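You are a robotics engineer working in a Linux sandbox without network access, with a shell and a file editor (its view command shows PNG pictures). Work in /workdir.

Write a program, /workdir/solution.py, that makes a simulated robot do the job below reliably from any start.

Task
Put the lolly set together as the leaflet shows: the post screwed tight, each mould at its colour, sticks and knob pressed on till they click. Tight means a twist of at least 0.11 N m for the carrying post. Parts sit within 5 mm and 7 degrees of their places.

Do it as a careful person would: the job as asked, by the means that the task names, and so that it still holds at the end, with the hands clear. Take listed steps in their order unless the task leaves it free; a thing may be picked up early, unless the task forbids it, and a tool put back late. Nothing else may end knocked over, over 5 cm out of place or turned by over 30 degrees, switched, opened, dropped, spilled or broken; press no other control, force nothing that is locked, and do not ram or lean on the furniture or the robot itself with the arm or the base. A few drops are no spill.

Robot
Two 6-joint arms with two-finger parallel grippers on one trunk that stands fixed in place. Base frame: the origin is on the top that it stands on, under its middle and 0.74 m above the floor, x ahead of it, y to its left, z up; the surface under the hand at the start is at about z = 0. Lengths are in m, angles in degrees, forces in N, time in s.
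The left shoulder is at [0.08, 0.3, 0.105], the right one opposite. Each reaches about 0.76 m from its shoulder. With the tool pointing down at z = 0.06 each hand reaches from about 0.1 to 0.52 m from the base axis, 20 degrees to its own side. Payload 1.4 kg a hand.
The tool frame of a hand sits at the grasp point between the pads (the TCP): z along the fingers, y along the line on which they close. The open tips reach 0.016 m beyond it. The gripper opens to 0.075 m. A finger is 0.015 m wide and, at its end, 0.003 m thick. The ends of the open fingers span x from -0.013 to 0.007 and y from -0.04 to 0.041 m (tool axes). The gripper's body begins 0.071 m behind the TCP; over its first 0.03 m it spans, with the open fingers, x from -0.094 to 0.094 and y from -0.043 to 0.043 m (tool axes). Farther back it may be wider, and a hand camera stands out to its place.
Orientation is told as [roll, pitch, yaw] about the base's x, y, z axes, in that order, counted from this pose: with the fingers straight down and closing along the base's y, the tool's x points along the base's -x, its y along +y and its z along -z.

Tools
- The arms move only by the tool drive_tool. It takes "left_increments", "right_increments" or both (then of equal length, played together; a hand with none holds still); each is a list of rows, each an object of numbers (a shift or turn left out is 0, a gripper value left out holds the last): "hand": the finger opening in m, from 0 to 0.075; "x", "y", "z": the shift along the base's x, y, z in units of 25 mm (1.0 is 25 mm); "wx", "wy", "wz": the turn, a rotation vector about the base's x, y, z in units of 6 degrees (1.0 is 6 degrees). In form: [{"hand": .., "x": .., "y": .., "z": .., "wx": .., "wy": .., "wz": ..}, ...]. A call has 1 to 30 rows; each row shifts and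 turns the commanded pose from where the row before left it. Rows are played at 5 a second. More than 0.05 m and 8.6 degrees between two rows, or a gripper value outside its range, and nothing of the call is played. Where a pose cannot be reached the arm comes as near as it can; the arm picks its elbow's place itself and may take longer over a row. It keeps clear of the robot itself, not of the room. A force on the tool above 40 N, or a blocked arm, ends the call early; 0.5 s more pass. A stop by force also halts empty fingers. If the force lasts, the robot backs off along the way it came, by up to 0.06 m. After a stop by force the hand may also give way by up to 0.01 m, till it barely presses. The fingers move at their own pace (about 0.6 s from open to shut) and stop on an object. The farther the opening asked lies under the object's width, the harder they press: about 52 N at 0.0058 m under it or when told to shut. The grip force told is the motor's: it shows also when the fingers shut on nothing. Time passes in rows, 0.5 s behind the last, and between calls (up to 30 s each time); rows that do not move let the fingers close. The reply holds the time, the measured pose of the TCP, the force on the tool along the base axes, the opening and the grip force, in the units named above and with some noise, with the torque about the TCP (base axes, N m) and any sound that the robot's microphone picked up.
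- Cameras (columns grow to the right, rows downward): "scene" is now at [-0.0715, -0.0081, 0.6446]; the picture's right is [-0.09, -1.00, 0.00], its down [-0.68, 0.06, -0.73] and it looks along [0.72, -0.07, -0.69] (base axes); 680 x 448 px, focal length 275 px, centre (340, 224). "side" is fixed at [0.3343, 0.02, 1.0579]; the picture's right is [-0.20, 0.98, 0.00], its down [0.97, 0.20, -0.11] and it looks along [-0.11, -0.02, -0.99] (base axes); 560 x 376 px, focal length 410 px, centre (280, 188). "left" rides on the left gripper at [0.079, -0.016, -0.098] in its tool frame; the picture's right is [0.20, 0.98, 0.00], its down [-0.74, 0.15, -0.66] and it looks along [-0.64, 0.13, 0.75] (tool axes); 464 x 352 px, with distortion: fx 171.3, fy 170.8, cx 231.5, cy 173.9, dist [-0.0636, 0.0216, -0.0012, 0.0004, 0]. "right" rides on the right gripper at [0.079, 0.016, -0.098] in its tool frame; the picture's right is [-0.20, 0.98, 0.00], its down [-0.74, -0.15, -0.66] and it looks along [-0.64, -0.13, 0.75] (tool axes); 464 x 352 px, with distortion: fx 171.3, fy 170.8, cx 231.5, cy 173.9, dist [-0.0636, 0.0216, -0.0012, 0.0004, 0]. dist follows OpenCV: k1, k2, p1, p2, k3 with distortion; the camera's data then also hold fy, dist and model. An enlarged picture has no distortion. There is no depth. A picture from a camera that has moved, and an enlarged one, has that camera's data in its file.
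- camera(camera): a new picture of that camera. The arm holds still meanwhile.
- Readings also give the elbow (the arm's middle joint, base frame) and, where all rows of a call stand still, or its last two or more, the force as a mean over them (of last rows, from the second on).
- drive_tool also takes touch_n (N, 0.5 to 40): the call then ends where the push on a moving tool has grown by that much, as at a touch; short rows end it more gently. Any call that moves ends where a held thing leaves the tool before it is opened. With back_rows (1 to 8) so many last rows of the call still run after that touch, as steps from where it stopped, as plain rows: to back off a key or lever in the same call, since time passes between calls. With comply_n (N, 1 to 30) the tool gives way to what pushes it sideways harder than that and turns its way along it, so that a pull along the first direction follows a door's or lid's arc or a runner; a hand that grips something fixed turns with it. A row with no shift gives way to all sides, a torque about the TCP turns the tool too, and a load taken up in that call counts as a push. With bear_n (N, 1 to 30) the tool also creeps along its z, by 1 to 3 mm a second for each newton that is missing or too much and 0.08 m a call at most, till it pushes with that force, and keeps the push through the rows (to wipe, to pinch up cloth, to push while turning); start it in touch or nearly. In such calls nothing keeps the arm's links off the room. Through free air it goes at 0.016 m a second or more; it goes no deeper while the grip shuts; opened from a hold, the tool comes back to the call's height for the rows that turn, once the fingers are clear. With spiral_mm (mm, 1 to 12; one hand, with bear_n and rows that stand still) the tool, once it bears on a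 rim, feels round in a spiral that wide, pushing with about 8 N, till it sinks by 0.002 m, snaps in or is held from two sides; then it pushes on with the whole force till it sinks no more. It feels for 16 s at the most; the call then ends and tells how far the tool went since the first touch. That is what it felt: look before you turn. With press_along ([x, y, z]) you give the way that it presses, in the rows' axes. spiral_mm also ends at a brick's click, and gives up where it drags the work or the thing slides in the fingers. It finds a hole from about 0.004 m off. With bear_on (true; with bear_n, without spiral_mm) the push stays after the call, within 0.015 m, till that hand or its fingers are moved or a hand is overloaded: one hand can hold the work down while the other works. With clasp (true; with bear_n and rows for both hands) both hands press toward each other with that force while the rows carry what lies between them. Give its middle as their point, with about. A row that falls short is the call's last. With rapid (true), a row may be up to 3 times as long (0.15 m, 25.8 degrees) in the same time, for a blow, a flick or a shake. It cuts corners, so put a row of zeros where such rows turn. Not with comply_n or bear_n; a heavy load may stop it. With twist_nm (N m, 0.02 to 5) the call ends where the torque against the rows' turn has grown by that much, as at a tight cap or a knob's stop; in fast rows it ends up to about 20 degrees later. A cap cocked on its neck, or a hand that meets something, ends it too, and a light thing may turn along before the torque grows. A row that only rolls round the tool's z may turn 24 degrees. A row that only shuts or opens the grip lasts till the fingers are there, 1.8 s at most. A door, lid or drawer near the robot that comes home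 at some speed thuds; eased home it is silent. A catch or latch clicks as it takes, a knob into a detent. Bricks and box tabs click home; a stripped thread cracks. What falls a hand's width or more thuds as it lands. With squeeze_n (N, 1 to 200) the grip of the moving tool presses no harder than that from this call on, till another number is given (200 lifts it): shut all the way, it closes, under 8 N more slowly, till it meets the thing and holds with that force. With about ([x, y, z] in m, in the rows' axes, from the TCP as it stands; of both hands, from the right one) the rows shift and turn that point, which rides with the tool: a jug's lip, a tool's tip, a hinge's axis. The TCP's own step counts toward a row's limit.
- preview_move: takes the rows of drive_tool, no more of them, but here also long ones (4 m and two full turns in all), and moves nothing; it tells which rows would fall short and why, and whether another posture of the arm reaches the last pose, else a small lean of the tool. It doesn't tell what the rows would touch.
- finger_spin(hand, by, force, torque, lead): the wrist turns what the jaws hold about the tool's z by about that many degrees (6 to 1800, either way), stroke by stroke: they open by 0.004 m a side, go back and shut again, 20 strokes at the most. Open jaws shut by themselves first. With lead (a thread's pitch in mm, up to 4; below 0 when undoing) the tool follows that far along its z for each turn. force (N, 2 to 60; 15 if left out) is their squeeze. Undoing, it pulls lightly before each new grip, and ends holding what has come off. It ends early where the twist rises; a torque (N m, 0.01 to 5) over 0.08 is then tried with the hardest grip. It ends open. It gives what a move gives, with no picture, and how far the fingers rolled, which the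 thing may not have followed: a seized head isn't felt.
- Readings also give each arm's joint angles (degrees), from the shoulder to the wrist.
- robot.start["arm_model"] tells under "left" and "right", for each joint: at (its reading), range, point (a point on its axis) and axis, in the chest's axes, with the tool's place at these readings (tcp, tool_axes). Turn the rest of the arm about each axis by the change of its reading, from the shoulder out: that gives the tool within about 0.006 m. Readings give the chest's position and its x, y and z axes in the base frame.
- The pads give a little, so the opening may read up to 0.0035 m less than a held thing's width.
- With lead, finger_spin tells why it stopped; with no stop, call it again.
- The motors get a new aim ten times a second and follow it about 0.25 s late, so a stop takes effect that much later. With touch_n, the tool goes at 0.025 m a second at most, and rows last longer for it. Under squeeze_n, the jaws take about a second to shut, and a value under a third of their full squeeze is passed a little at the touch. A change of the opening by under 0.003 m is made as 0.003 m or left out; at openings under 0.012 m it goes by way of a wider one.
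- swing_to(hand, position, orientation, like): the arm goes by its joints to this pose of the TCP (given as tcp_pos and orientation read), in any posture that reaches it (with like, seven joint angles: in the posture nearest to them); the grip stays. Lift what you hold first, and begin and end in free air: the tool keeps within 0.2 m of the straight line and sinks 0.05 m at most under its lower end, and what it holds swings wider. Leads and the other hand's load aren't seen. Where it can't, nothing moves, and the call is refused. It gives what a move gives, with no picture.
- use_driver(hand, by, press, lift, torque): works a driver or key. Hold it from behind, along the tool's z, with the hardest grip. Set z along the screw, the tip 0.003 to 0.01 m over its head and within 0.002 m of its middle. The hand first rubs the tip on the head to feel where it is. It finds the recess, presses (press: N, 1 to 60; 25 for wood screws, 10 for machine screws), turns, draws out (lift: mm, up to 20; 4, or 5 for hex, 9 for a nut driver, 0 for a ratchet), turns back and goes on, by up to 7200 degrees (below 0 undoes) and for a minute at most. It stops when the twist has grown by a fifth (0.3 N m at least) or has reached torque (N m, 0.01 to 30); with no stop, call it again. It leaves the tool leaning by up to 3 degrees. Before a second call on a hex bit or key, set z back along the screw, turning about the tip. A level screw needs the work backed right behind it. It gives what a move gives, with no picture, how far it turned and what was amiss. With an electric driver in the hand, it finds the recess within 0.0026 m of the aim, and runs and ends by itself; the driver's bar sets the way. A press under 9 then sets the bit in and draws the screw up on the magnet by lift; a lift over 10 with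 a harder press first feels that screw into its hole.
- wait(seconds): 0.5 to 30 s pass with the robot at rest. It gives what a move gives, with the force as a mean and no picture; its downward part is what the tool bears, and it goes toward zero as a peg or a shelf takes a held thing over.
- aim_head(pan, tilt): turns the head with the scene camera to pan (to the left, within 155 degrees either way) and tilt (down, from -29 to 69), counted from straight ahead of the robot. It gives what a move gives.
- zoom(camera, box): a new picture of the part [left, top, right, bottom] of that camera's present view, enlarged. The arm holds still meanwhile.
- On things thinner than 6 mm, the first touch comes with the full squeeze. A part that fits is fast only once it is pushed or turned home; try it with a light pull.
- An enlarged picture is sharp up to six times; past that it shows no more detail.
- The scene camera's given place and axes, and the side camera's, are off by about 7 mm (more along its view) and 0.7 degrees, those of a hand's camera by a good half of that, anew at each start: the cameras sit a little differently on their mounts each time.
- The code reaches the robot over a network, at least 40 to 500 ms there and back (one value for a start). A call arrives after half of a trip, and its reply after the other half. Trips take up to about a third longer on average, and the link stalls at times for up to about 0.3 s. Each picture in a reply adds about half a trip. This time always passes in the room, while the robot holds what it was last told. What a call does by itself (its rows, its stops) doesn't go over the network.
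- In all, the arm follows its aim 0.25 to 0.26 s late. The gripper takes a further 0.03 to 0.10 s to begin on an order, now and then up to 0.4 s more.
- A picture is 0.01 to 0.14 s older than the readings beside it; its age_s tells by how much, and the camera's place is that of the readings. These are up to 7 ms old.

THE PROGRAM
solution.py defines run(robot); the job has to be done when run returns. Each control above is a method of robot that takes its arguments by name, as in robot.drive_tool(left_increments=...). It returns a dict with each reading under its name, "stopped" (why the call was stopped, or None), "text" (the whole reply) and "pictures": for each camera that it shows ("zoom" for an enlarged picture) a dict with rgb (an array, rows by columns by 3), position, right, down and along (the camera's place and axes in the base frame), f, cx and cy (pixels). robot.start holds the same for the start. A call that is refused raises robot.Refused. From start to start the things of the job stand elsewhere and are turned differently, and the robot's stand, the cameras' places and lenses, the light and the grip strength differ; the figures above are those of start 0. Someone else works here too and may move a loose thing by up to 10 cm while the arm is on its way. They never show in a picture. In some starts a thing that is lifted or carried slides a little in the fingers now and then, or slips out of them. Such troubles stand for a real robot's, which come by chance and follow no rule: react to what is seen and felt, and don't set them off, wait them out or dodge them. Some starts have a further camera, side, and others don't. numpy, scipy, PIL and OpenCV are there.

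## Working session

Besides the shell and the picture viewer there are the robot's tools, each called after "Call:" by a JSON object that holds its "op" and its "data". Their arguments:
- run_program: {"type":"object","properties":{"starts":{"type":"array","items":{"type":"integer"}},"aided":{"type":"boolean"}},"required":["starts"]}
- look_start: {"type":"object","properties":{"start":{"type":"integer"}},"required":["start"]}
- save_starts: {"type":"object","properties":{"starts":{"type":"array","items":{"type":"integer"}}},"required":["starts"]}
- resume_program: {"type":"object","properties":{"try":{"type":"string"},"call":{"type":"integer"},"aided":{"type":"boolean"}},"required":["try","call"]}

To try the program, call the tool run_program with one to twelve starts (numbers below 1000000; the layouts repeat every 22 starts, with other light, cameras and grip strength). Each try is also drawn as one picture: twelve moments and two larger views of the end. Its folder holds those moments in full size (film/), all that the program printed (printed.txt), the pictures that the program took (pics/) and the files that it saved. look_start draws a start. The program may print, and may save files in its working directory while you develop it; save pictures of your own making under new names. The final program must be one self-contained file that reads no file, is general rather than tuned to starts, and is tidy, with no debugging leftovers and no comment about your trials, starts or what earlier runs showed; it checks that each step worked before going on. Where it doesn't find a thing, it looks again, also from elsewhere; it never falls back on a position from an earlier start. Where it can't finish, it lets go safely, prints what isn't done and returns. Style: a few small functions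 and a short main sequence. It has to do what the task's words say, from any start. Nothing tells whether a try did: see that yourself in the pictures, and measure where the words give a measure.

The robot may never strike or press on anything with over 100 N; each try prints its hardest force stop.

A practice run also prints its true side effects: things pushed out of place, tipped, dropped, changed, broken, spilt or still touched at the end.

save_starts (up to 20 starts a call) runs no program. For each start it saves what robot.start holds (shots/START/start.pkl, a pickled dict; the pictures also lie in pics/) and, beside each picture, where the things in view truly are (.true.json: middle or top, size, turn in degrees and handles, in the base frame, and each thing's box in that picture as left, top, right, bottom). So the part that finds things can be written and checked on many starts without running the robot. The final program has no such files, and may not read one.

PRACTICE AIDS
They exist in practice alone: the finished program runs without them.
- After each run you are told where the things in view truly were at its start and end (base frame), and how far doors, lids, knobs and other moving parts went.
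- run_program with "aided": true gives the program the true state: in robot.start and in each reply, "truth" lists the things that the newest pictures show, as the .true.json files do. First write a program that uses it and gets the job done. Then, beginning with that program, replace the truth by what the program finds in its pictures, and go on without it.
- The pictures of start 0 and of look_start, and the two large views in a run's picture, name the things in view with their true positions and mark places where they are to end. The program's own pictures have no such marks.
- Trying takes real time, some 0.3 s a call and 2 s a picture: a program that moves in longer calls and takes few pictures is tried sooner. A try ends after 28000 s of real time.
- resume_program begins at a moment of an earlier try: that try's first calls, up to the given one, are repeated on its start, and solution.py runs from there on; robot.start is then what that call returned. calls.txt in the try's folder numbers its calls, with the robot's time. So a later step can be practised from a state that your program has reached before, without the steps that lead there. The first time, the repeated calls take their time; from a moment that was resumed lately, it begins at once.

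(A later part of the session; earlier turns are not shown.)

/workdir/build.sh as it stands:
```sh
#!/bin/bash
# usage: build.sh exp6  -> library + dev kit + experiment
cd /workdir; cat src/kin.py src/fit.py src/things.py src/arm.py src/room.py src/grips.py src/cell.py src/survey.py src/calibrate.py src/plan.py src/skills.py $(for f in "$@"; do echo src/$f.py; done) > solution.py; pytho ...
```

Call:
{"op": "run_program", "data": {"starts": [242,243,244,245,246,247,248,249,250,253,254,255]}}

```text
start 242: the program ran to its end; ended at 2560 s after 1044 calls; force stops 0; side effects: none; picture: runs/034_start242/film.png
truly, at the start (base frame, m): lolly stand middle [0.37, 0.03, 0.023], turned 174.0 degrees; red lolly mould middle [0.395, 0.245, 0.049], turned -90.0 degrees; orange lolly mould middle [0.315, 0.17, 0.049], turned -90.0 degrees; yellow lolly mould middle [0.394, 0.319, 0.049], turned -90.0 degrees; green lolly mould middle [0.315, 0.244, 0.049], turned -90.0 degrees; blue lolly mould middle [0.395, 0.171, 0.049], turned -90.0 degrees; purple lolly mould middle [0.314, 0.318, 0.049], turned -90.0 degrees; carrying post middle [0.435, -0.34, 0.072], turned -94.0 degrees; ball knob middle [0.442, -0.25, 0.056], turned -94.0 degrees; red lolly stick middle [0.271, -0.357, 0.056], turned -94.0 degrees; orange lolly stick middle [0.351, -0.363, 0.056], turned -94.0 degrees; yellow lolly stick middle [0.295, -0.126, 0.02], turned 118.0 degrees; green lolly stick middle [0.356, -0.289, 0.056], turned -94.0 degrees; blue lolly stick middle [0.276, -0.283, 0.056], turned -94.0 degrees; purple lolly stick middle [0.362, -0.215, 0.056], turned -94.0 degrees; tall drainer middle [0.361, -0.289, 0.032], turned -94.0 degrees
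truly, at the end (base frame, m): lolly stand middle [0.264, 0.011, 0.023], turned -36.0 degrees; red lolly mould middle [0.229, 0.086, 0.05], turned 144.0 degrees; orange lolly mould middle [0.288, 0.044, 0.05], turned 144.0 degrees; yellow lolly mould middle [0.346, 0.001, 0.05], turned 143.0 degrees; green lolly mould middle [0.183, 0.019, 0.05], turned 144.0 degrees; blue lolly mould middle [0.241, -0.021, 0.05], turned -36.0 degrees; purple lolly mould middle [0.299, -0.065, 0.05], turned -36.0 degrees; carrying post middle [0.264, 0.011, 0.102], turned 105.0 degrees; ball knob middle [0.264, 0.011, 0.182], turned 110.0 degrees; red lolly stick middle [0.229, 0.086, 0.086], turned 145.0 degrees; orange lolly stick middle [0.287, 0.044, 0.086], turned 145.0 degrees; yellow lolly stick middle [0.345, 0.002, 0.086], turned -37.0 degrees; green lolly stick middle [0.183, 0.019, 0.086], turned -36.0 degrees; blue lolly stick middle [0.241, -0.022, 0.086], turned -38.0 degrees; purple lolly stick middle [0.3, -0.065, 0.086], turned -35.0 degrees; coffee beans jar middle [0.4, -0.54, 0.22], turned 90.0 degrees
The lolly set is put together.

start 243: the program ran to its end; ended at 2320 s after 935 calls; force stops 0; side effects: none; picture: runs/034_start243/film.png
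truly, at the start (base frame, m): lolly stand middle [0.388, -0.01, 0.023], turned 101.0 degrees; red lolly mould middle [0.401, 0.262, 0.049], turned -94.0 degrees; orange lolly mould middle [0.316, 0.193, 0.049], turned -94.0 degrees; yellow lolly mould middle [0.405, 0.336, 0.049], turned -94.0 degrees; green lolly mould middle [0.321, 0.267, 0.049], turned -94.0 degrees; blue lolly mould middle [0.396, 0.188, 0.049], turned -94.0 degrees; purple lolly mould middle [0.325, 0.341, 0.049], turned -94.0 degrees; carrying post middle [0.439, -0.333, 0.072], turned -91.0 degrees; ball knob middle [0.441, -0.243, 0.056], turned -91.0 degrees; red lolly stick middle [0.276, -0.359, 0.056], turned -91.0 degrees; orange lolly stick middle [0.356, -0.361, 0.056], turned -91.0 degrees; yellow lolly stick middle [0.279, -0.211, 0.056], turned -91.0 degrees; green lolly stick middle [0.357, -0.287, 0.056], turned -91.0 degrees; blue lolly stick middle [0.277, -0.285, 0.056], turned -91.0 degrees; purple lolly stick middle [0.359, -0.213, 0.056], turned -91.0 degrees; tall drainer middle [0.362, -0.287, 0.032], turned -91.0 degrees
truly, at the end (base frame, m): lolly stand middle [0.302, 0.001, 0.023], turned -39.0 degrees; red lolly mould middle [0.271, 0.077, 0.05], turned 141.0 degrees; orange lolly mould middle [0.327, 0.032, 0.05], turned 141.0 degrees; yellow lolly mould middle [0.384, -0.013, 0.05], turned 141.0 degrees; green lolly mould middle [0.221, 0.014, 0.05], turned -39.0 degrees; blue lolly mould middle [0.277, -0.03, 0.05], turned -39.0 degrees; purple lolly mould middle [0.332, -0.076, 0.05], turned -39.0 degrees; carrying post middle [0.302, 0.001, 0.102], turned 147.0 degrees; ball knob middle [0.302, 0.001, 0.182], turned -135.0 degrees; red lolly stick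 middle [0.27, 0.077, 0.086], turned 141.0 degrees; orange lolly stick middle [0.327, 0.032, 0.086], turned 142.0 degrees; yellow lolly stick middle [0.383, -0.013, 0.086], turned 141.0 degrees; green lolly stick middle [0.221, 0.014, 0.086], turned -40.0 degrees; blue lolly stick middle [0.276, -0.029, 0.086], turned -39.0 degrees; purple lolly stick middle [0.332, -0.076, 0.086], turned -39.0 degrees; coffee beans jar middle [0.4, -0.54, 0.22], turned 90.0 degrees
The lolly set is put together.

start 244: the program ran to its end; ended at 2271 s after 907 calls; force stops 0; side effects: none; picture: runs/034_start244/film.png
truly, at the start (base frame, m): lolly stand middle [0.315, -0.048, 0.023], turned 2.0 degrees; red lolly mould middle [0.389, 0.264, 0.049], turned -91.0 degrees; orange lolly mould middle [0.309, 0.191, 0.049], turned -91.0 degrees; yellow lolly mould middle [0.39, 0.338, 0.049], turned -91.0 degrees; green lolly mould middle [0.309, 0.265, 0.049], turned -91.0 degrees; blue lolly mould middle [0.388, 0.19, 0.049], turned -91.0 degrees; purple lolly mould middle [0.31, 0.339, 0.049], turned -91.0 degrees; carrying post middle [0.437, -0.313, 0.072], turned -96.0 degrees; ball knob middle [0.446, -0.224, 0.056], turned -96.0 degrees; red lolly stick middle [0.273, -0.327, 0.056], turned -96.0 degrees; orange lolly stick middle [0.352, -0.335, 0.056], turned -96.0 degrees; yellow lolly stick middle [0.287, -0.18, 0.056], turned -96.0 degrees; green lolly stick middle [0.359, -0.261, 0.056], turned -96.0 degrees; blue lolly stick middle [0.28, -0.253, 0.056], turned -96.0 degrees; purple lolly stick middle [0.367, -0.187, 0.056], turned -96.0 degrees; tall drainer middle [0.364, -0.262, 0.032], turned -96.0 degrees
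truly, at the end (base frame, m): lolly stand middle [0.219, 0.053, 0.023], turned -26.0 degrees; red lolly mould middle [0.172, 0.121, 0.05], turned 154.0 degrees; orange lolly mould middle [0.236, 0.09, 0.05], turned 154.0 degrees; yellow lolly mould middle [0.301, 0.058, 0.05], turned 154.0 degrees; green lolly mould middle [0.137, 0.048, 0.05], turned 154.0 degrees; blue lolly mould middle [0.201, 0.017, 0.05], turned -25.0 degrees; purple lolly mould middle [0.266, -0.015, 0.05], turned 154.0 degrees; carrying post middle [0.219, 0.053, 0.102], turned -111.0 degrees; ball knob middle [0.219, 0.053, 0.182], turned -27.0 degrees; red lolly stick middle [0.172, 0.121, 0.086], turned 154.0 degrees; orange lolly stick middle [0.236, 0.09, 0.086], turned 155.0 degrees; yellow lolly stick middle [0.3, 0.058, 0.086], turned 155.0 degrees; green lolly stick middle [0.138, 0.048, 0.086], turned -26.0 degrees; blue lolly stick middle [0.202, 0.016, 0.086], turned -25.0 degrees; purple lolly stick middle [0.266, -0.016, 0.086], turned -26.0 degrees; coffee beans jar middle [0.4, -0.54, 0.22], turned 90.0 degrees
The lolly set is put together.

start 245: the program ran to its end; ended at 2308 s after 1020 calls; force stops 0; side effects: none; picture: runs/034_start245/film.png
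truly, at the start (base frame, m): lolly stand middle [0.366, 0.015, 0.023], turned 177.0 degrees; red lolly mould middle [0.392, 0.265, 0.049], turned -94.0 degrees; orange lolly mould middle [0.308, 0.197, 0.049], turned -94.0 degrees; yellow lolly mould middle [0.397, 0.339, 0.049], turned -94.0 degrees; green lolly mould middle [0.312, 0.27, 0.049], turned -94.0 degrees; blue lolly mould middle [0.387, 0.191, 0.049], turned -94.0 degrees; purple lolly mould middle [0.317, 0.344, 0.049], turned -94.0 degrees; carrying post middle [0.45, -0.304, 0.072], turned -88.0 degrees; ball knob middle [0.447, -0.214, 0.056], turned -88.0 degrees; red lolly stick middle [0.246, -0.398, 0.02], turned -11.0 degrees; orange lolly stick middle [0.368, -0.335, 0.056], turned -88.0 degrees; yellow lolly stick middle [0.283, -0.19, 0.056], turned -88.0 degrees; green lolly stick middle [0.365, -0.261, 0.056], turned -88.0 degrees; blue lolly stick middle [0.285, -0.264, 0.056], turned -88.0 degrees; purple lolly stick middle [0.363, -0.187, 0.056], turned -88.0 degrees; tall drainer middle [0.37, -0.261, 0.032], turned -88.0 degrees
truly, at the end (base frame, m): lolly stand middle [0.308, 0.0, 0.023], turned -38.0 degrees; red lolly mould middle [0.275, 0.077, 0.05], turned 142.0 degrees; orange lolly mould middle [0.332, 0.032, 0.05], turned 142.0 degrees; yellow lolly mould middle [0.389, -0.012, 0.05], turned 141.0 degrees; green lolly mould middle [0.227, 0.013, 0.05], turned -38.0 degrees; blue lolly mould middle [0.282, -0.031, 0.05], turned -38.0 degrees; purple lolly mould middle [0.339, -0.076, 0.05], turned -39.0 degrees; carrying post middle [0.308, 0.0, 0.102], turned 103.0 degrees; ball knob middle [0.308, 0.0, 0.182], turned 120.0 degrees; red lolly stick middle [0.276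, 0.077, 0.086], turned -37.0 degrees; orange lolly stick middle [0.332, 0.032, 0.086], turned 141.0 degrees; yellow lolly stick middle [0.389, -0.012, 0.086], turned 142.0 degrees; green lolly stick middle [0.227, 0.013, 0.086], turned -38.0 degrees; blue lolly stick middle [0.283, -0.032, 0.086], turned -38.0 degrees; purple lolly stick middle [0.34, -0.077, 0.086], turned -38.0 degrees; nutcracker lever middle [0.22, -0.584, 0.369], turned to -0.0 degrees (shut 0.0, open 87.0)
truly, parts that move: nutcracker lever turns from 0 (shut) to 87 (open) degrees: -0 at the start, -0 to -0 on the way, -0 at the end
The lolly set is put together.

start 246: the program ran to its end; ended at 2471 s after 987 calls; force stops 0; side effects: none; picture: runs/034_start246/film.png
truly, at the start (base frame, m): lolly stand middle [0.382, 0.003, 0.023], turned -159.0 degrees; red lolly mould middle [0.402, 0.243, 0.049], turned -88.0 degrees; orange lolly mould middle [0.325, 0.166, 0.049], turned -88.0 degrees; yellow lolly mould middle [0.399, 0.317, 0.049], turned -88.0 degrees; green lolly mould middle [0.322, 0.24, 0.049], turned -88.0 degrees; blue lolly mould middle [0.405, 0.169, 0.049], turned -88.0 degrees; purple lolly mould middle [0.276, 0.263, 0.044], turned -87.0 degrees; carrying post middle [0.414, -0.334, 0.072], turned -104.0 degrees; ball knob middle [0.436, -0.247, 0.056], turned -104.0 degrees; red lolly stick middle [0.249, -0.323, 0.056], turned -104.0 degrees; orange lolly stick middle [0.326, -0.342, 0.056], turned -104.0 degrees; yellow lolly stick middle [0.284, -0.179, 0.056], turned -104.0 degrees; green lolly stick middle [0.344, -0.271, 0.056], turned -104.0 degrees; blue lolly stick middle [0.267, -0.251, 0.056], turned -104.0 degrees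; purple lolly stick middle [0.362, -0.199, 0.056], turned -104.0 degrees; tall drainer middle [0.349, -0.272, 0.032], turned -104.0 degrees
truly, at the end (base frame, m): lolly stand middle [0.264, 0.025, 0.023], turned -32.0 degrees; red lolly mould middle [0.224, 0.097, 0.05], turned 148.0 degrees; orange lolly mould middle [0.285, 0.059, 0.05], turned 148.0 degrees; yellow lolly mould middle [0.348, 0.022, 0.05], turned 148.0 degrees; green lolly mould middle [0.182, 0.028, 0.05], turned -32.0 degrees; blue lolly mould middle [0.244, -0.01, 0.05], turned -31.0 degrees; purple lolly mould middle [0.305, -0.047, 0.05], turned 148.0 degrees; carrying post middle [0.264, 0.025, 0.102], turned 59.0 degrees; ball knob middle [0.264, 0.025, 0.182], turned 30.0 degrees; red lolly stick middle [0.224, 0.098, 0.086], turned 148.0 degrees; orange lolly stick middle [0.284, 0.06, 0.086], turned 149.0 degrees; yellow lolly stick middle [0.348, 0.022, 0.086], turned 149.0 degrees; green lolly stick middle [0.182, 0.028, 0.086], turned -32.0 degrees; blue lolly stick middle [0.243, -0.009, 0.086], turned -31.0 degrees; purple lolly stick middle [0.305, -0.048, 0.086], turned -32.0 degrees; coffee beans jar middle [0.4, -0.54, 0.22], turned 90.0 degrees
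The lolly set is put together.

start 247: the program ran to its end; ended at 2869 s after 1090 calls; force stops 0; side effects: none; picture: runs/034_start247/film.png
truly, at the start (base frame, m): lolly stand middle [0.326, -0.056, 0.023], turned 4.0 degrees; red lolly mould middle [0.346, 0.169, 0.049], turned -92.0 degrees; orange lolly mould middle [0.263, 0.097, 0.049], turned -92.0 degrees; yellow lolly mould middle [0.348, 0.243, 0.049], turned -92.0 degrees; green lolly mould middle [0.266, 0.171, 0.049], turned -92.0 degrees; blue lolly mould middle [0.343, 0.095, 0.049], turned -92.0 degrees; purple lolly mould middle [0.268, 0.245, 0.049], turned -92.0 degrees; carrying post middle [0.398, -0.36, 0.072], turned -90.0 degrees; ball knob middle [0.398, -0.27, 0.056], turned -90.0 degrees; red lolly stick middle [0.149, -0.414, 0.02], turned -118.0 degrees; orange lolly stick middle [0.315, -0.389, 0.056], turned -90.0 degrees; yellow lolly stick middle [0.235, -0.241, 0.056], turned -90.0 degrees; green lolly stick middle [0.315, -0.315, 0.056], turned -90.0 degrees; blue lolly stick middle [0.235, -0.315, 0.056], turned -90.0 degrees; purple lolly stick middle [0.315, -0.241, 0.056], turned -90.0 degrees; tall drainer middle [0.32, -0.315, 0.032], turned -90.0 degrees
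truly, at the end (base frame, m): lolly stand middle [0.352, -0.078, 0.023], turned -41.0 degrees; red lolly mould middle [0.325, 0.0, 0.05], turned 139.0 degrees; orange lolly mould middle [0.379, -0.048, 0.05], turned 139.0 degrees; yellow lolly mould middle [0.433, -0.096, 0.05], turned 139.0 degrees; green lolly mould middle [0.272, -0.061, 0.05], turned -41.0 degrees; blue lolly mould middle [0.325, -0.108, 0.05], turned -41.0 degrees; purple lolly mould middle [0.379, -0.156, 0.05], turned -41.0 degrees; carrying post middle [0.352, -0.078, 0.102], turned -127.0 degrees; ball knob middle [0.352, -0.078, 0.182], turned -72.0 degrees; red lolly stick middle [0.326, -0.001, 0.086], turned -41.0 degrees; orange lolly stick middle [0.379, -0.048, 0.086], turned 139.0 degrees; yellow lolly stick middle [0.434, -0.097, 0.086], turned 139.0 degrees; green lolly stick middle [0.272, -0.062, 0.086], turned -41.0 degrees; blue lolly stick middle [0.325, -0.107, 0.086], turned -41.0 degrees; purple lolly stick middle [0.379, -0.156, 0.086], turned -41.0 degrees; coffee beans jar middle [0.35, -0.59, 0.22], turned 90.0 degrees
The lolly set is put together.

start 248: the program ran to its end; ended at 2151 s after 916 calls; force stops 0; side effects: none; picture: runs/034_start248/film.png
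truly, at the start (base frame, m): lolly stand middle [0.387, -0.023, 0.023], turned -10.0 degrees; red lolly mould middle [0.39, 0.264, 0.049], turned -88.0 degrees; orange lolly mould middle [0.313, 0.188, 0.049], turned -88.0 degrees; yellow lolly mould middle [0.388, 0.338, 0.049], turned -88.0 degrees; green lolly mould middle [0.31, 0.262, 0.049], turned -88.0 degrees; blue lolly mould middle [0.393, 0.191, 0.049], turned -88.0 degrees; purple lolly mould middle [0.308, 0.336, 0.049], turned -88.0 degrees; carrying post middle [0.426, -0.331, 0.072], turned -101.0 degrees; ball knob middle [0.444, -0.243, 0.056], turned -101.0 degrees; red lolly stick middle [0.261, -0.327, 0.056], turned -101.0 degrees; orange lolly stick middle [0.339, -0.343, 0.056], turned -101.0 degrees; yellow lolly stick middle [0.29, -0.182, 0.056], turned -101.0 degrees; green lolly stick middle [0.354, -0.27, 0.056], turned -101.0 degrees; blue lolly stick middle [0.275, -0.255, 0.056], turned -101.0 degrees; purple lolly stick middle [0.368, -0.198, 0.056], turned -101.0 degrees; tall drainer middle [0.359, -0.271, 0.032], turned -101.0 degrees
truly, at the end (base frame, m): lolly stand middle [0.256, 0.018, 0.023], turned -37.0 degrees; red lolly mould middle [0.222, 0.094, 0.05], turned 143.0 degrees; orange lolly mould middle [0.28, 0.051, 0.05], turned 143.0 degrees; yellow lolly mould middle [0.337, 0.007, 0.05], turned 143.0 degrees; green lolly mould middle [0.174, 0.029, 0.05], turned -37.0 degrees; blue lolly mould middle [0.232, -0.013, 0.05], turned -37.0 degrees; purple lolly mould middle [0.289, -0.058, 0.05], turned -37.0 degrees; carrying post middle [0.256, 0.018, 0.102], turned -78.0 degrees; ball knob middle [0.256, 0.018, 0.182], turned -80.0 degrees; red lolly stick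 middle [0.222, 0.095, 0.086], turned 144.0 degrees; orange lolly stick middle [0.279, 0.051, 0.086], turned 144.0 degrees; yellow lolly stick middle [0.337, 0.007, 0.086], turned 143.0 degrees; green lolly stick middle [0.175, 0.029, 0.086], turned -38.0 degrees; blue lolly stick middle [0.233, -0.014, 0.086], turned -37.0 degrees; purple lolly stick middle [0.289, -0.058, 0.086], turned -36.0 degrees; coffee beans jar middle [0.4, -0.54, 0.22], turned 90.0 degrees
The lolly set is put together.

start 249: the program ran to its end; ended at 2342 s after 988 calls; force stops 0; side effects: none; picture: runs/034_start249/film.png
truly, at the start (base frame, m): lolly stand middle [0.311, -0.021, 0.023], turned -175.0 degrees; red lolly mould middle [0.388, 0.226, 0.049], turned -80.0 degrees; orange lolly mould middle [0.322, 0.139, 0.049], turned -80.0 degrees; yellow lolly mould middle [0.374, 0.299, 0.049], turned -80.0 degrees; green lolly mould middle [0.309, 0.212, 0.049], turned -80.0 degrees; blue lolly mould middle [0.401, 0.153, 0.049], turned -80.0 degrees; purple lolly mould middle [0.275, 0.37, 0.044], turned -52.0 degrees; carrying post middle [0.426, -0.329, 0.072], turned -99.0 degrees; ball knob middle [0.44, -0.24, 0.056], turned -99.0 degrees; red lolly stick middle [0.261, -0.334, 0.056], turned -99.0 degrees; orange lolly stick middle [0.34, -0.346, 0.056], turned -99.0 degrees; yellow lolly stick middle [0.283, -0.187, 0.056], turned -99.0 degrees; green lolly stick middle [0.351, -0.272, 0.056], turned -99.0 degrees; blue lolly stick middle [0.272, -0.261, 0.056], turned -99.0 degrees; purple lolly stick middle [0.362, -0.199, 0.056], turned -99.0 degrees; tall drainer middle [0.356, -0.273, 0.032], turned -99.0 degrees
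truly, at the end (base frame, m): lolly stand middle [0.233, 0.027, 0.023], turned -31.0 degrees; red lolly mould middle [0.192, 0.099, 0.05], turned 149.0 degrees; orange lolly mould middle [0.254, 0.062, 0.05], turned 149.0 degrees; yellow lolly mould middle [0.316, 0.024, 0.05], turned 149.0 degrees; green lolly mould middle [0.151, 0.029, 0.05], turned -31.0 degrees; blue lolly mould middle [0.213, -0.008, 0.05], turned -30.0 degrees; purple lolly mould middle [0.274, -0.045, 0.05], turned -31.0 degrees; carrying post middle [0.233, 0.027, 0.102], turned 63.0 degrees; ball knob middle [0.233, 0.027, 0.182], turned 161.0 degrees; red lolly stick middle [0.192, 0.098, 0.086], turned 150.0 degrees; orange lolly stick middle [0.253, 0.062, 0.086], turned 149.0 degrees; yellow lolly stick middle [0.315, 0.025, 0.086], turned 150.0 degrees; green lolly stick middle [0.152, 0.028, 0.086], turned -31.0 degrees; blue lolly stick middle [0.213, -0.009, 0.086], turned -30.0 degrees; purple lolly stick middle [0.275, -0.046, 0.086], turned -31.0 degrees; coffee beans jar middle [0.4, -0.54, 0.22], turned 90.0 degrees
The lolly set is put together.

start 250: the program ran to its end; ended at 2500 s after 945 calls; force stops 0; side effects: none; picture: runs/034_start250/film.png
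truly, at the start (base frame, m): lolly stand middle [0.338, 0.002, 0.023], turned -91.0 degrees; red lolly mould middle [0.4, 0.245, 0.049], turned -90.0 degrees; orange lolly mould middle [0.32, 0.171, 0.049], turned -90.0 degrees; yellow lolly mould middle [0.4, 0.319, 0.049], turned -90.0 degrees; green lolly mould middle [0.32, 0.245, 0.049], turned -90.0 degrees; blue lolly mould middle [0.4, 0.171, 0.049], turned -90.0 degrees; purple lolly mould middle [0.276, 0.365, 0.044], turned 68.0 degrees; carrying post middle [0.427, -0.324, 0.072], turned -100.0 degrees; ball knob middle [0.443, -0.236, 0.056], turned -100.0 degrees; red lolly stick middle [0.262, -0.324, 0.056], turned -100.0 degrees; orange lolly stick middle [0.341, -0.338, 0.056], turned -100.0 degrees; yellow lolly stick middle [0.288, -0.178, 0.056], turned -100.0 degrees; green lolly stick middle [0.354, -0.265, 0.056], turned -100.0 degrees; blue lolly stick middle [0.275, -0.251, 0.056], turned -100.0 degrees; purple lolly stick middle [0.367, -0.192, 0.056], turned -100.0 degrees; tall drainer middle [0.359, -0.266, 0.032], turned -100.0 degrees
truly, at the end (base frame, m): lolly stand middle [0.209, 0.062, 0.023], turned -23.0 degrees; red lolly mould middle [0.158, 0.127, 0.05], turned 157.0 degrees; orange lolly mould middle [0.224, 0.099, 0.05], turned 157.0 degrees; yellow lolly mould middle [0.291, 0.071, 0.05], turned 157.0 degrees; green lolly mould middle [0.127, 0.052, 0.05], turned 157.0 degrees; blue lolly mould middle [0.194, 0.024, 0.05], turned -23.0 degrees; purple lolly mould middle [0.26, -0.003, 0.05], turned 157.0 degrees; carrying post middle [0.209, 0.062, 0.102], turned 24.0 degrees; ball knob middle [0.209, 0.062, 0.182], turned 27.0 degrees; red lolly stick middle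 [0.158, 0.127, 0.087], turned 158.0 degrees; orange lolly stick middle [0.224, 0.1, 0.086], turned 158.0 degrees; yellow lolly stick middle [0.29, 0.071, 0.086], turned 158.0 degrees; green lolly stick middle [0.127, 0.052, 0.086], turned -23.0 degrees; blue lolly stick middle [0.194, 0.024, 0.086], turned -22.0 degrees; purple lolly stick middle [0.26, -0.004, 0.086], turned -22.0 degrees; nutcracker lever middle [0.22, -0.584, 0.369], turned to -0.0 degrees (shut 0.0, open 87.0)
truly, parts that move: nutcracker lever turns from 0 (shut) to 87 (open) degrees: -0 at the start, -0 to -0 on the way, -0 at the end
The lolly set is put together.

start 253: the program ran to its end; ended at 2954 s after 1099 calls; force stops 0; side effects: none; picture: runs/034_start253/film.png
truly, at the start (base frame, m): lolly stand middle [0.328, -0.055, 0.023], turned 73.0 degrees; red lolly mould middle [0.35, 0.195, 0.049], turned -90.0 degrees; orange lolly mould middle [0.27, 0.121, 0.049], turned -90.0 degrees; yellow lolly mould middle [0.374, 0.32, 0.044], turned 174.0 degrees; green lolly mould middle [0.224, 0.226, 0.044], turned -98.0 degrees; blue lolly mould middle [0.35, 0.121, 0.049], turned -90.0 degrees; purple lolly mould middle [0.27, 0.269, 0.049], turned -90.0 degrees; carrying post middle [0.398, -0.36, 0.072], turned -90.0 degrees; ball knob middle [0.398, -0.27, 0.056], turned -90.0 degrees; red lolly stick middle [0.16, -0.415, 0.02], turned -111.0 degrees; orange lolly stick middle [0.315, -0.389, 0.056], turned -90.0 degrees; yellow lolly stick middle [0.235, -0.241, 0.056], turned -90.0 degrees; green lolly stick middle [0.315, -0.315, 0.056], turned -90.0 degrees; blue lolly stick middle [0.235, -0.315, 0.056], turned -90.0 degrees; purple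 lolly stick middle [0.315, -0.241, 0.056], turned -90.0 degrees; tall drainer middle [0.32, -0.315, 0.032], turned -90.0 degrees
truly, at the end (base frame, m): lolly stand middle [0.304, -0.056, 0.023], turned -46.0 degrees; red lolly mould middle [0.283, 0.024, 0.05], turned 134.0 degrees; orange lolly mould middle [0.333, -0.028, 0.05], turned 134.0 degrees; yellow lolly mould middle [0.383, -0.08, 0.05], turned -46.0 degrees; green lolly mould middle [0.225, -0.033, 0.05], turned 134.0 degrees; blue lolly mould middle [0.275, -0.084, 0.05], turned -46.0 degrees; purple lolly mould middle [0.325, -0.136, 0.05], turned 134.0 degrees; carrying post middle [0.304, -0.056, 0.102], turned -127.0 degrees; ball knob middle [0.304, -0.056, 0.182], turned -166.0 degrees; red lolly stick middle [0.283, 0.023, 0.086], turned -45.0 degrees; orange lolly stick middle [0.333, -0.028, 0.086], turned 134.0 degrees; yellow lolly stick middle [0.383, -0.08, 0.086], turned 135.0 degrees; green lolly stick middle [0.225, -0.033, 0.086], turned -46.0 degrees; blue lolly stick middle [0.275, -0.083, 0.086], turned -46.0 degrees; purple lolly stick middle [0.325, -0.135, 0.086], turned -45.0 degrees; coffee beans jar middle [0.35, -0.59, 0.22], turned 90.0 degrees
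The lolly set is put together.

start 254: the program ran to its end; ended at 2388 s after 960 calls; force stops 0; side effects: none; picture: runs/034_start254/film.png
truly, at the start (base frame, m): lolly stand middle [0.393, -0.015, 0.023], turned 96.0 degrees; red lolly mould middle [0.4, 0.245, 0.049], turned -90.0 degrees; orange lolly mould middle [0.278, 0.208, 0.044], turned -91.0 degrees; yellow lolly mould middle [0.4, 0.319, 0.049], turned -90.0 degrees; green lolly mould middle [0.32, 0.245, 0.049], turned -90.0 degrees; blue lolly mould middle [0.4, 0.171, 0.049], turned -90.0 degrees; purple lolly mould middle [0.32, 0.319, 0.049], turned -90.0 degrees; carrying post middle [0.448, -0.31, 0.072], turned -90.0 degrees; ball knob middle [0.448, -0.22, 0.056], turned -90.0 degrees; red lolly stick middle [0.285, -0.339, 0.056], turned -90.0 degrees; orange lolly stick middle [0.365, -0.339, 0.056], turned -90.0 degrees; yellow lolly stick middle [0.196, -0.131, 0.02], turned -59.0 degrees; green lolly stick middle [0.365, -0.265, 0.056], turned -90.0 degrees; blue lolly stick middle [0.285, -0.265, 0.056], turned -90.0 degrees; purple lolly stick middle [0.365, -0.191, 0.056], turned -90.0 degrees; tall drainer middle [0.37, -0.265, 0.032], turned -90.0 degrees
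truly, at the end (base frame, m): lolly stand middle [0.233, 0.054, 0.023], turned -27.0 degrees; red lolly mould middle [0.186, 0.123, 0.05], turned 153.0 degrees; orange lolly mould middle [0.25, 0.091, 0.05], turned 153.0 degrees; yellow lolly mould middle [0.315, 0.058, 0.05], turned 153.0 degrees; green lolly mould middle [0.151, 0.05, 0.05], turned -27.0 degrees; blue lolly mould middle [0.215, 0.018, 0.05], turned -26.0 degrees; purple lolly mould middle [0.278, -0.014, 0.05], turned -27.0 degrees; carrying post middle [0.233, 0.054, 0.102], turned 158.0 degrees; ball knob middle [0.233, 0.054, 0.182], turned -152.0 degrees; red lolly stick middle [0.185, 0.123, 0.086], turned 154.0 degrees; orange lolly stick middle [0.249, 0.091, 0.086], turned 153.0 degrees; yellow lolly stick middle [0.316, 0.058, 0.086], turned -28.0 degrees; green lolly stick middle [0.151, 0.05, 0.086], turned -27.0 degrees; blue lolly stick middle [0.215, 0.018, 0.086], turned -26.0 degrees; purple lolly stick middle [0.279, -0.014, 0.086], turned -27.0 degrees; coffee beans jar middle [0.4, -0.54, 0.22], turned 90.0 degrees
The lolly set is put together.

start 255: the program ran to its end; ended at 2687 s after 1139 calls; force stops 0; side effects: none; picture: runs/034_start255/film.png
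truly, at the start (base frame, m): lolly stand middle [0.325, -0.046, 0.023], turned -32.0 degrees; red lolly mould middle [0.351, 0.213, 0.049], turned -94.0 degrees; orange lolly mould middle [0.267, 0.144, 0.049], turned -94.0 degrees; yellow lolly mould middle [0.356, 0.286, 0.049], turned -94.0 degrees; green lolly mould middle [0.271, 0.217, 0.049], turned -94.0 degrees; blue lolly mould middle [0.347, 0.139, 0.049], turned -94.0 degrees; purple lolly mould middle [0.276, 0.291, 0.049], turned -94.0 degrees; carrying post middle [0.396, -0.342, 0.072], turned -89.0 degrees; ball knob middle [0.395, -0.252, 0.056], turned -89.0 degrees; red lolly stick middle [0.147, -0.422, 0.02], turned -104.0 degrees; orange lolly stick middle [0.314, -0.372, 0.056], turned -89.0 degrees; yellow lolly stick middle [0.231, -0.226, 0.056], turned -89.0 degrees; green lolly stick middle [0.312, -0.298, 0.056], turned -89.0 degrees; blue lolly stick middle [0.232, -0.3, 0.056], turned -89.0 degrees; purple lolly stick middle [0.311, -0.224, 0.056], turned -89.0 degrees; tall drainer middle [0.317, -0.298, 0.032], turned -89.0 degrees
truly, at the end (base frame, m): lolly stand middle [0.359, -0.041, 0.023], turned -47.0 degrees; red lolly mould middle [0.339, 0.04, 0.05], turned -47.0 degrees; orange lolly mould middle [0.389, -0.014, 0.05], turned 133.0 degrees; yellow lolly mould middle [0.438, -0.066, 0.05], turned 133.0 degrees; green lolly mould middle [0.28, -0.017, 0.05], turned -48.0 degrees; blue lolly mould middle [0.329, -0.068, 0.05], turned -47.0 degrees; purple lolly mould middle [0.379, -0.122, 0.05], turned -47.0 degrees; carrying post middle [0.359, -0.041, 0.102], turned -42.0 degrees; ball knob middle [0.359, -0.041, 0.182], turned -44.0 degrees; red lolly stick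 middle [0.338, 0.04, 0.086], turned -46.0 degrees; orange lolly stick middle [0.389, -0.014, 0.086], turned 134.0 degrees; yellow lolly stick middle [0.438, -0.066, 0.086], turned 134.0 degrees; green lolly stick middle [0.281, -0.017, 0.086], turned -48.0 degrees; blue lolly stick middle [0.329, -0.068, 0.086], turned -47.0 degrees; purple lolly stick middle [0.379, -0.122, 0.086], turned -46.0 degrees; coffee beans jar middle [0.35, -0.59, 0.22], turned 90.0 degrees
Looking again, because the left arm was held up: stopped in row 9 (left hand): the held thing left the tool; the commanded pose is now the measured one
The lolly set is put together.
```

```bash
cd /workdir; for d in runs/034_start*; do echo "$d snaps $(grep -c "snap" $d/log.txt) troubles $(grep -c TROUBLE $d/log.txt) $(grep END $d/log.txt) other-sounds: $(grep -o "'heard': '[^']*'" $d/log.txt | sort | uniq -c | tr '\n' ' ')"; done; grep -h "REPLY" runs/034_start*/log.txt | sed 's/^ *[0-9.]* #[0-9]* *//' | cut -c1-150 | sort | uniq -c | sort -rn | head -20
```

```text
runs/034_start242 snaps 7 troubles 0 2558.0 #1044 END real 3552s other-sounds:       7 'heard': 'snap' 
runs/034_start243 snaps 7 troubles 0 2318.4 #935 END real 3299s other-sounds:       7 'heard': 'snap' 
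runs/034_start244 snaps 7 troubles 0 2269.1 #907 END real 3212s other-sounds:       7 'heard': 'snap' 
runs/034_start245 snaps 7 troubles 0 2307.2 #1020 END real 3274s other-sounds:       7 'heard': 'snap' 
runs/034_start246 snaps 7 troubles 0 2468.5 #987 END real 3462s other-sounds:       7 'heard': 'snap' 
runs/034_start247 snaps 7 troubles 0 2866.1 #1090 END real 3885s other-sounds:       7 'heard': 'snap' 
runs/034_start248 snaps 7 troubles 0 2150.0 #916 END real 2988s other-sounds:       7 'heard': 'snap' 
runs/034_start249 snaps 7 troubles 0 2340.4 #988 END real 3332s other-sounds:       7 'heard': 'snap' 
runs/034_start250 snaps 7 troubles 0 2497.6 #945 END real 3438s other-sounds:       7 'heard': 'snap' 
runs/034_start253 snaps 7 troubles 0 2951.3 #1099 END real 4003s other-sounds:       7 'heard': 'snap' 
runs/034_start254 snaps 7 troubles 0 2385.7 #960 END real 3484s other-sounds:       7 'heard': 'snap' 
runs/034_start255 snaps 7 troubles 1 2685.5 #1139 END real 3772s other-sounds:       7 'heard': 'snap' 
     84 REPLY drive_tool None {'heard': 'snap'}
      4 REPLY drive_tool None {'right hand out of reach, approached as far as the arm can': "row 1 (row 1: the arm would meet the robot's body; short by 0.008
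      1 REPLY drive_tool stopped in row 9 (left hand): the held thing left the tool; the commanded pose is now the measured one {}
      1 REPLY drive_tool None {'right hand out of reach, approached as far as the arm can': "row 8 (row 8: the arm would meet the robot's body; short by 0.006
```

```bash
cd /workdir && for d in runs/034_start*; do n=$(grep -n "< screw_tight" $d/log.txt | head -1 | cut -d: -f1); echo "$d $(sed -n "$((n-5)),$((n))p" $d/log.txt | grep -o 'M\[[^]]*\]' | tr '\n' ' ') $(sed -n "${n}p" $d/log.txt)"; done; ls runs/034_start255 | grep -v '^d[0-9]' | grep -v '^v[0-9]'; ls runs/034_start255/film
```

```text
runs/034_start242 M[-0.3  -0.06  0.15] M[-0.26 -0.11  0.23] M[-0.22  0.    0.25] M[-0.22 -0.02  0.39] M[-0.2   0.02  0.4 ]   617.8 #291 < screw_tight True 368.8s
runs/034_start243 M[-0.02 -0.29  0.05] M[-0.08  0.1   0.23] M[-0.06  0.11  0.2 ] M[-0.04 -0.13  0.33] M[ 0.06 -0.06  0.43]   644.7 #295 < screw_tight True 372.9s
runs/034_start244 M[-0.07  0.15  0.18] M[-0.08  0.14  0.21] M[0.05 0.2  0.25] M[0.09 0.03 0.4 ] M[0.17 0.03 0.36]   581.8 #271 < screw_tight True 369.6s
runs/034_start245 M[-0.22 -0.13  0.18] M[-0.21 -0.06  0.18] M[-0.01  0.04  0.23] M[-0.17 -0.03  0.35] M[-0.17  0.01  0.47]   555.0 #287 < screw_tight True 321.0s
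runs/034_start246 M[-0.18  0.02  0.07] M[-0.17 -0.07  0.22] M[-0.11 -0.09  0.24] M[-0.08  0.    0.36] M[ 0.02 -0.01  0.43]   621.2 #284 < screw_tight True 374.7s
runs/034_start247 M[-0.17  0.07  0.23] M[-0.23  0.07  0.22] M[ 0.06 -0.34  0.26] M[ 0.04 -0.06  0.39] M[ 0.01 -0.05  0.46]   654.1 #288 < screw_tight True 373.3s
runs/034_start248 M[-0.1  -0.11  0.17] M[ 0.13 -0.42  0.27] M[-0.02 -0.14  0.22] M[-0.27  0.21  0.52] M[-0.02 -0.16  0.45]   576.8 #283 < screw_tight True 356.7s
runs/034_start249 M[-0.06 -0.06  0.08] M[-0.23  0.06  0.09] M[ 0.04 -0.05  0.19] M[ 0.12 -0.23  0.35] M[ 0.09 -0.07  0.4 ]   605.8 #294 < screw_tight True 357.1s
runs/034_start250 M[-0.27 -0.09  0.04] M[ 0.02 -0.05  0.11] M[-0.01 -0.17  0.26] M[-0.06 -0.23  0.38] M[-0.04 -0.03  0.4 ]   645.3 #277 < screw_tight True 398.5s
runs/034_start253 M[ 0.16 -0.23  0.2 ] M[-0.04 -0.07  0.24] M[-0.03 -0.12  0.24] M[-0.05 -0.07  0.43] M[-0.19 -0.16  0.38]   663.5 #290 < screw_tight True 395.2s
runs/034_start254 M[-0.1   0.12  0.11] M[0.1  0.   0.21] M[ 0.11 -0.02  0.26] M[ 0.13 -0.02  0.34] M[0.05 0.04 0.37]   595.8 #280 < screw_tight True 385.8s
runs/034_start255 M[-0.24 -0.1   0.04] M[-0.11  0.01  0.22] M[-0.27  0.07  0.23] M[0.02 0.09 0.52] M[-0.04  0.06  0.53]   564.1 #283 < screw_tight True 350.7s
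calls.txt
film
film.png
log.txt
pics
printed.txt
solution.py
00_0s.png
01_70s.png
02_124s.png
03_252s.png
04_485s.png
05_674s.png
06_929s.png
07_1153s.png
08_1578s.png
09_2155s.png
10_2391s.png
11_2687s.png
```

View /workdir/runs/034_start255/film.png

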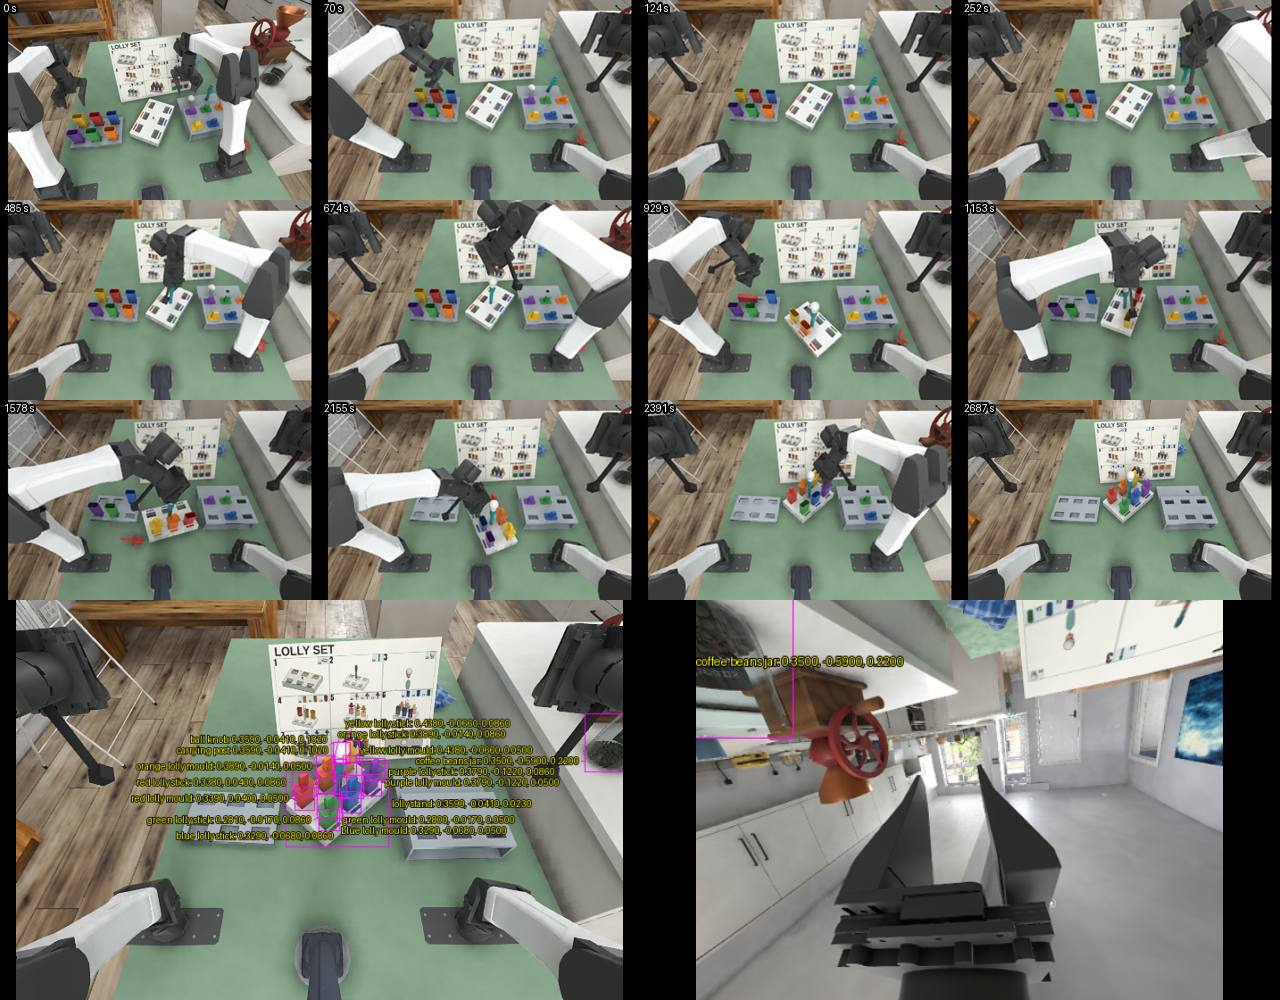

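```bash
cd /workdir && ./build.sh main && wc -l solution.py && awk 'length>120' solution.py | wc -l && awk 'length>130' solution.py | wc -l && (python -m pyflakes solution.py; python -m pycodestyle --version; python -m black --version) 2>&1 | head; python - <<'E'
import ast,re,collections
s=open('solution.py').read();t=ast.parse(s)
names=collections.Counter(re.findall(r'[A-Za-z_]\w*',s))
for n in ast.walk(t):
    if isinstance(n,(ast.FunctionDef,ast.ClassDef)) and names[n.name]<2: print('unused def',n.name)
    if isinstance(n,ast.Name) and isinstance(n.ctx,ast.Store) and names[n.id]<2: print('unused name',n.id,n.lineno)
    if isinstance(n,ast.Attribute) and isinstance(n.ctx,ast.Store) and names[n.attr]<2: print('unused attr',n.attr,n.lineno)
for f in ast.walk(t):
    if isinstance(f,ast.FunctionDef):
        loads={n.id for n in ast.walk(f) if isinstance(n,ast.Name) and isinstance(n.ctx,ast.Load)}
        for a in f.args.args:
            if a.arg not in loads and a.arg!='self': print('unused arg',f.name,a.arg)
        for n in ast.walk(f):
            if isinstance(n,ast.Name) and isinstance(n.ctx,ast.Store) and n.id not in loads and n.id!='_': print('unused local',f.name,n.id)
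print(sorted(((f.end_lineno-f.lineno+1,f.name) for f in ast.walk(t) if isinstance(f,ast.FunctionDef)),reverse=True)[:15])
print(sum(isinstance(f,ast.FunctionDef) for f in ast.walk(t)))
E
```

```text
2057 solution.py
39
7
python3.13: No module named pyflakes
python3.13: No module named pycodestyle
python3.13: No module named black
unused name STUD_TOP 394
[(32, 'fit'), (27, '__init__'), (26, 'screw_tight'), (25, 'locate'), (25, 'coloured_guesses'), (24, 'visible_edges'), (23, 'take'), (23, 'route'), (22, 'viewpoints'), (22, 'rate'), (21, 'survey'), (21, 'calibrate'), (20, 'stand_guesses'), (19, 'longest_stroke'), (19, 'free_hand')]
207
```

```bash
cd /workdir && python - <<'E'
import glob,re,cv2,numpy as np
best={}
for d in sorted(glob.glob('runs/0[2-3][0-9]_start*')):
    s=int(d.split('start')[1]);f=sorted(glob.glob(d+'/d*locate*stand.jpg'))
    if f: best[s%22]=f[0]
print(sorted(best))
tiles=[]
for k in sorted(best):
    im=cv2.imread(best[k]);im=cv2.resize(im,(300,198),interpolation=cv2.INTER_AREA);cv2.putText(im,str(k),(4,18),0,.6,(0,0,0),2);tiles.append(im)
while len(tiles)%5: tiles.append(0*tiles[0])
cv2.imwrite('/tmp/stands.png',np.vstack([np.hstack(tiles[i:i+5]) for i in range(0,len(tiles),5)]))
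E
```

```text
[0, 1, 2, 3, 4, 5, 6, 7, 8, 9, 10, 11, 12, 13, 14, 15, 16, 17, 18, 19, 20, 21]
```

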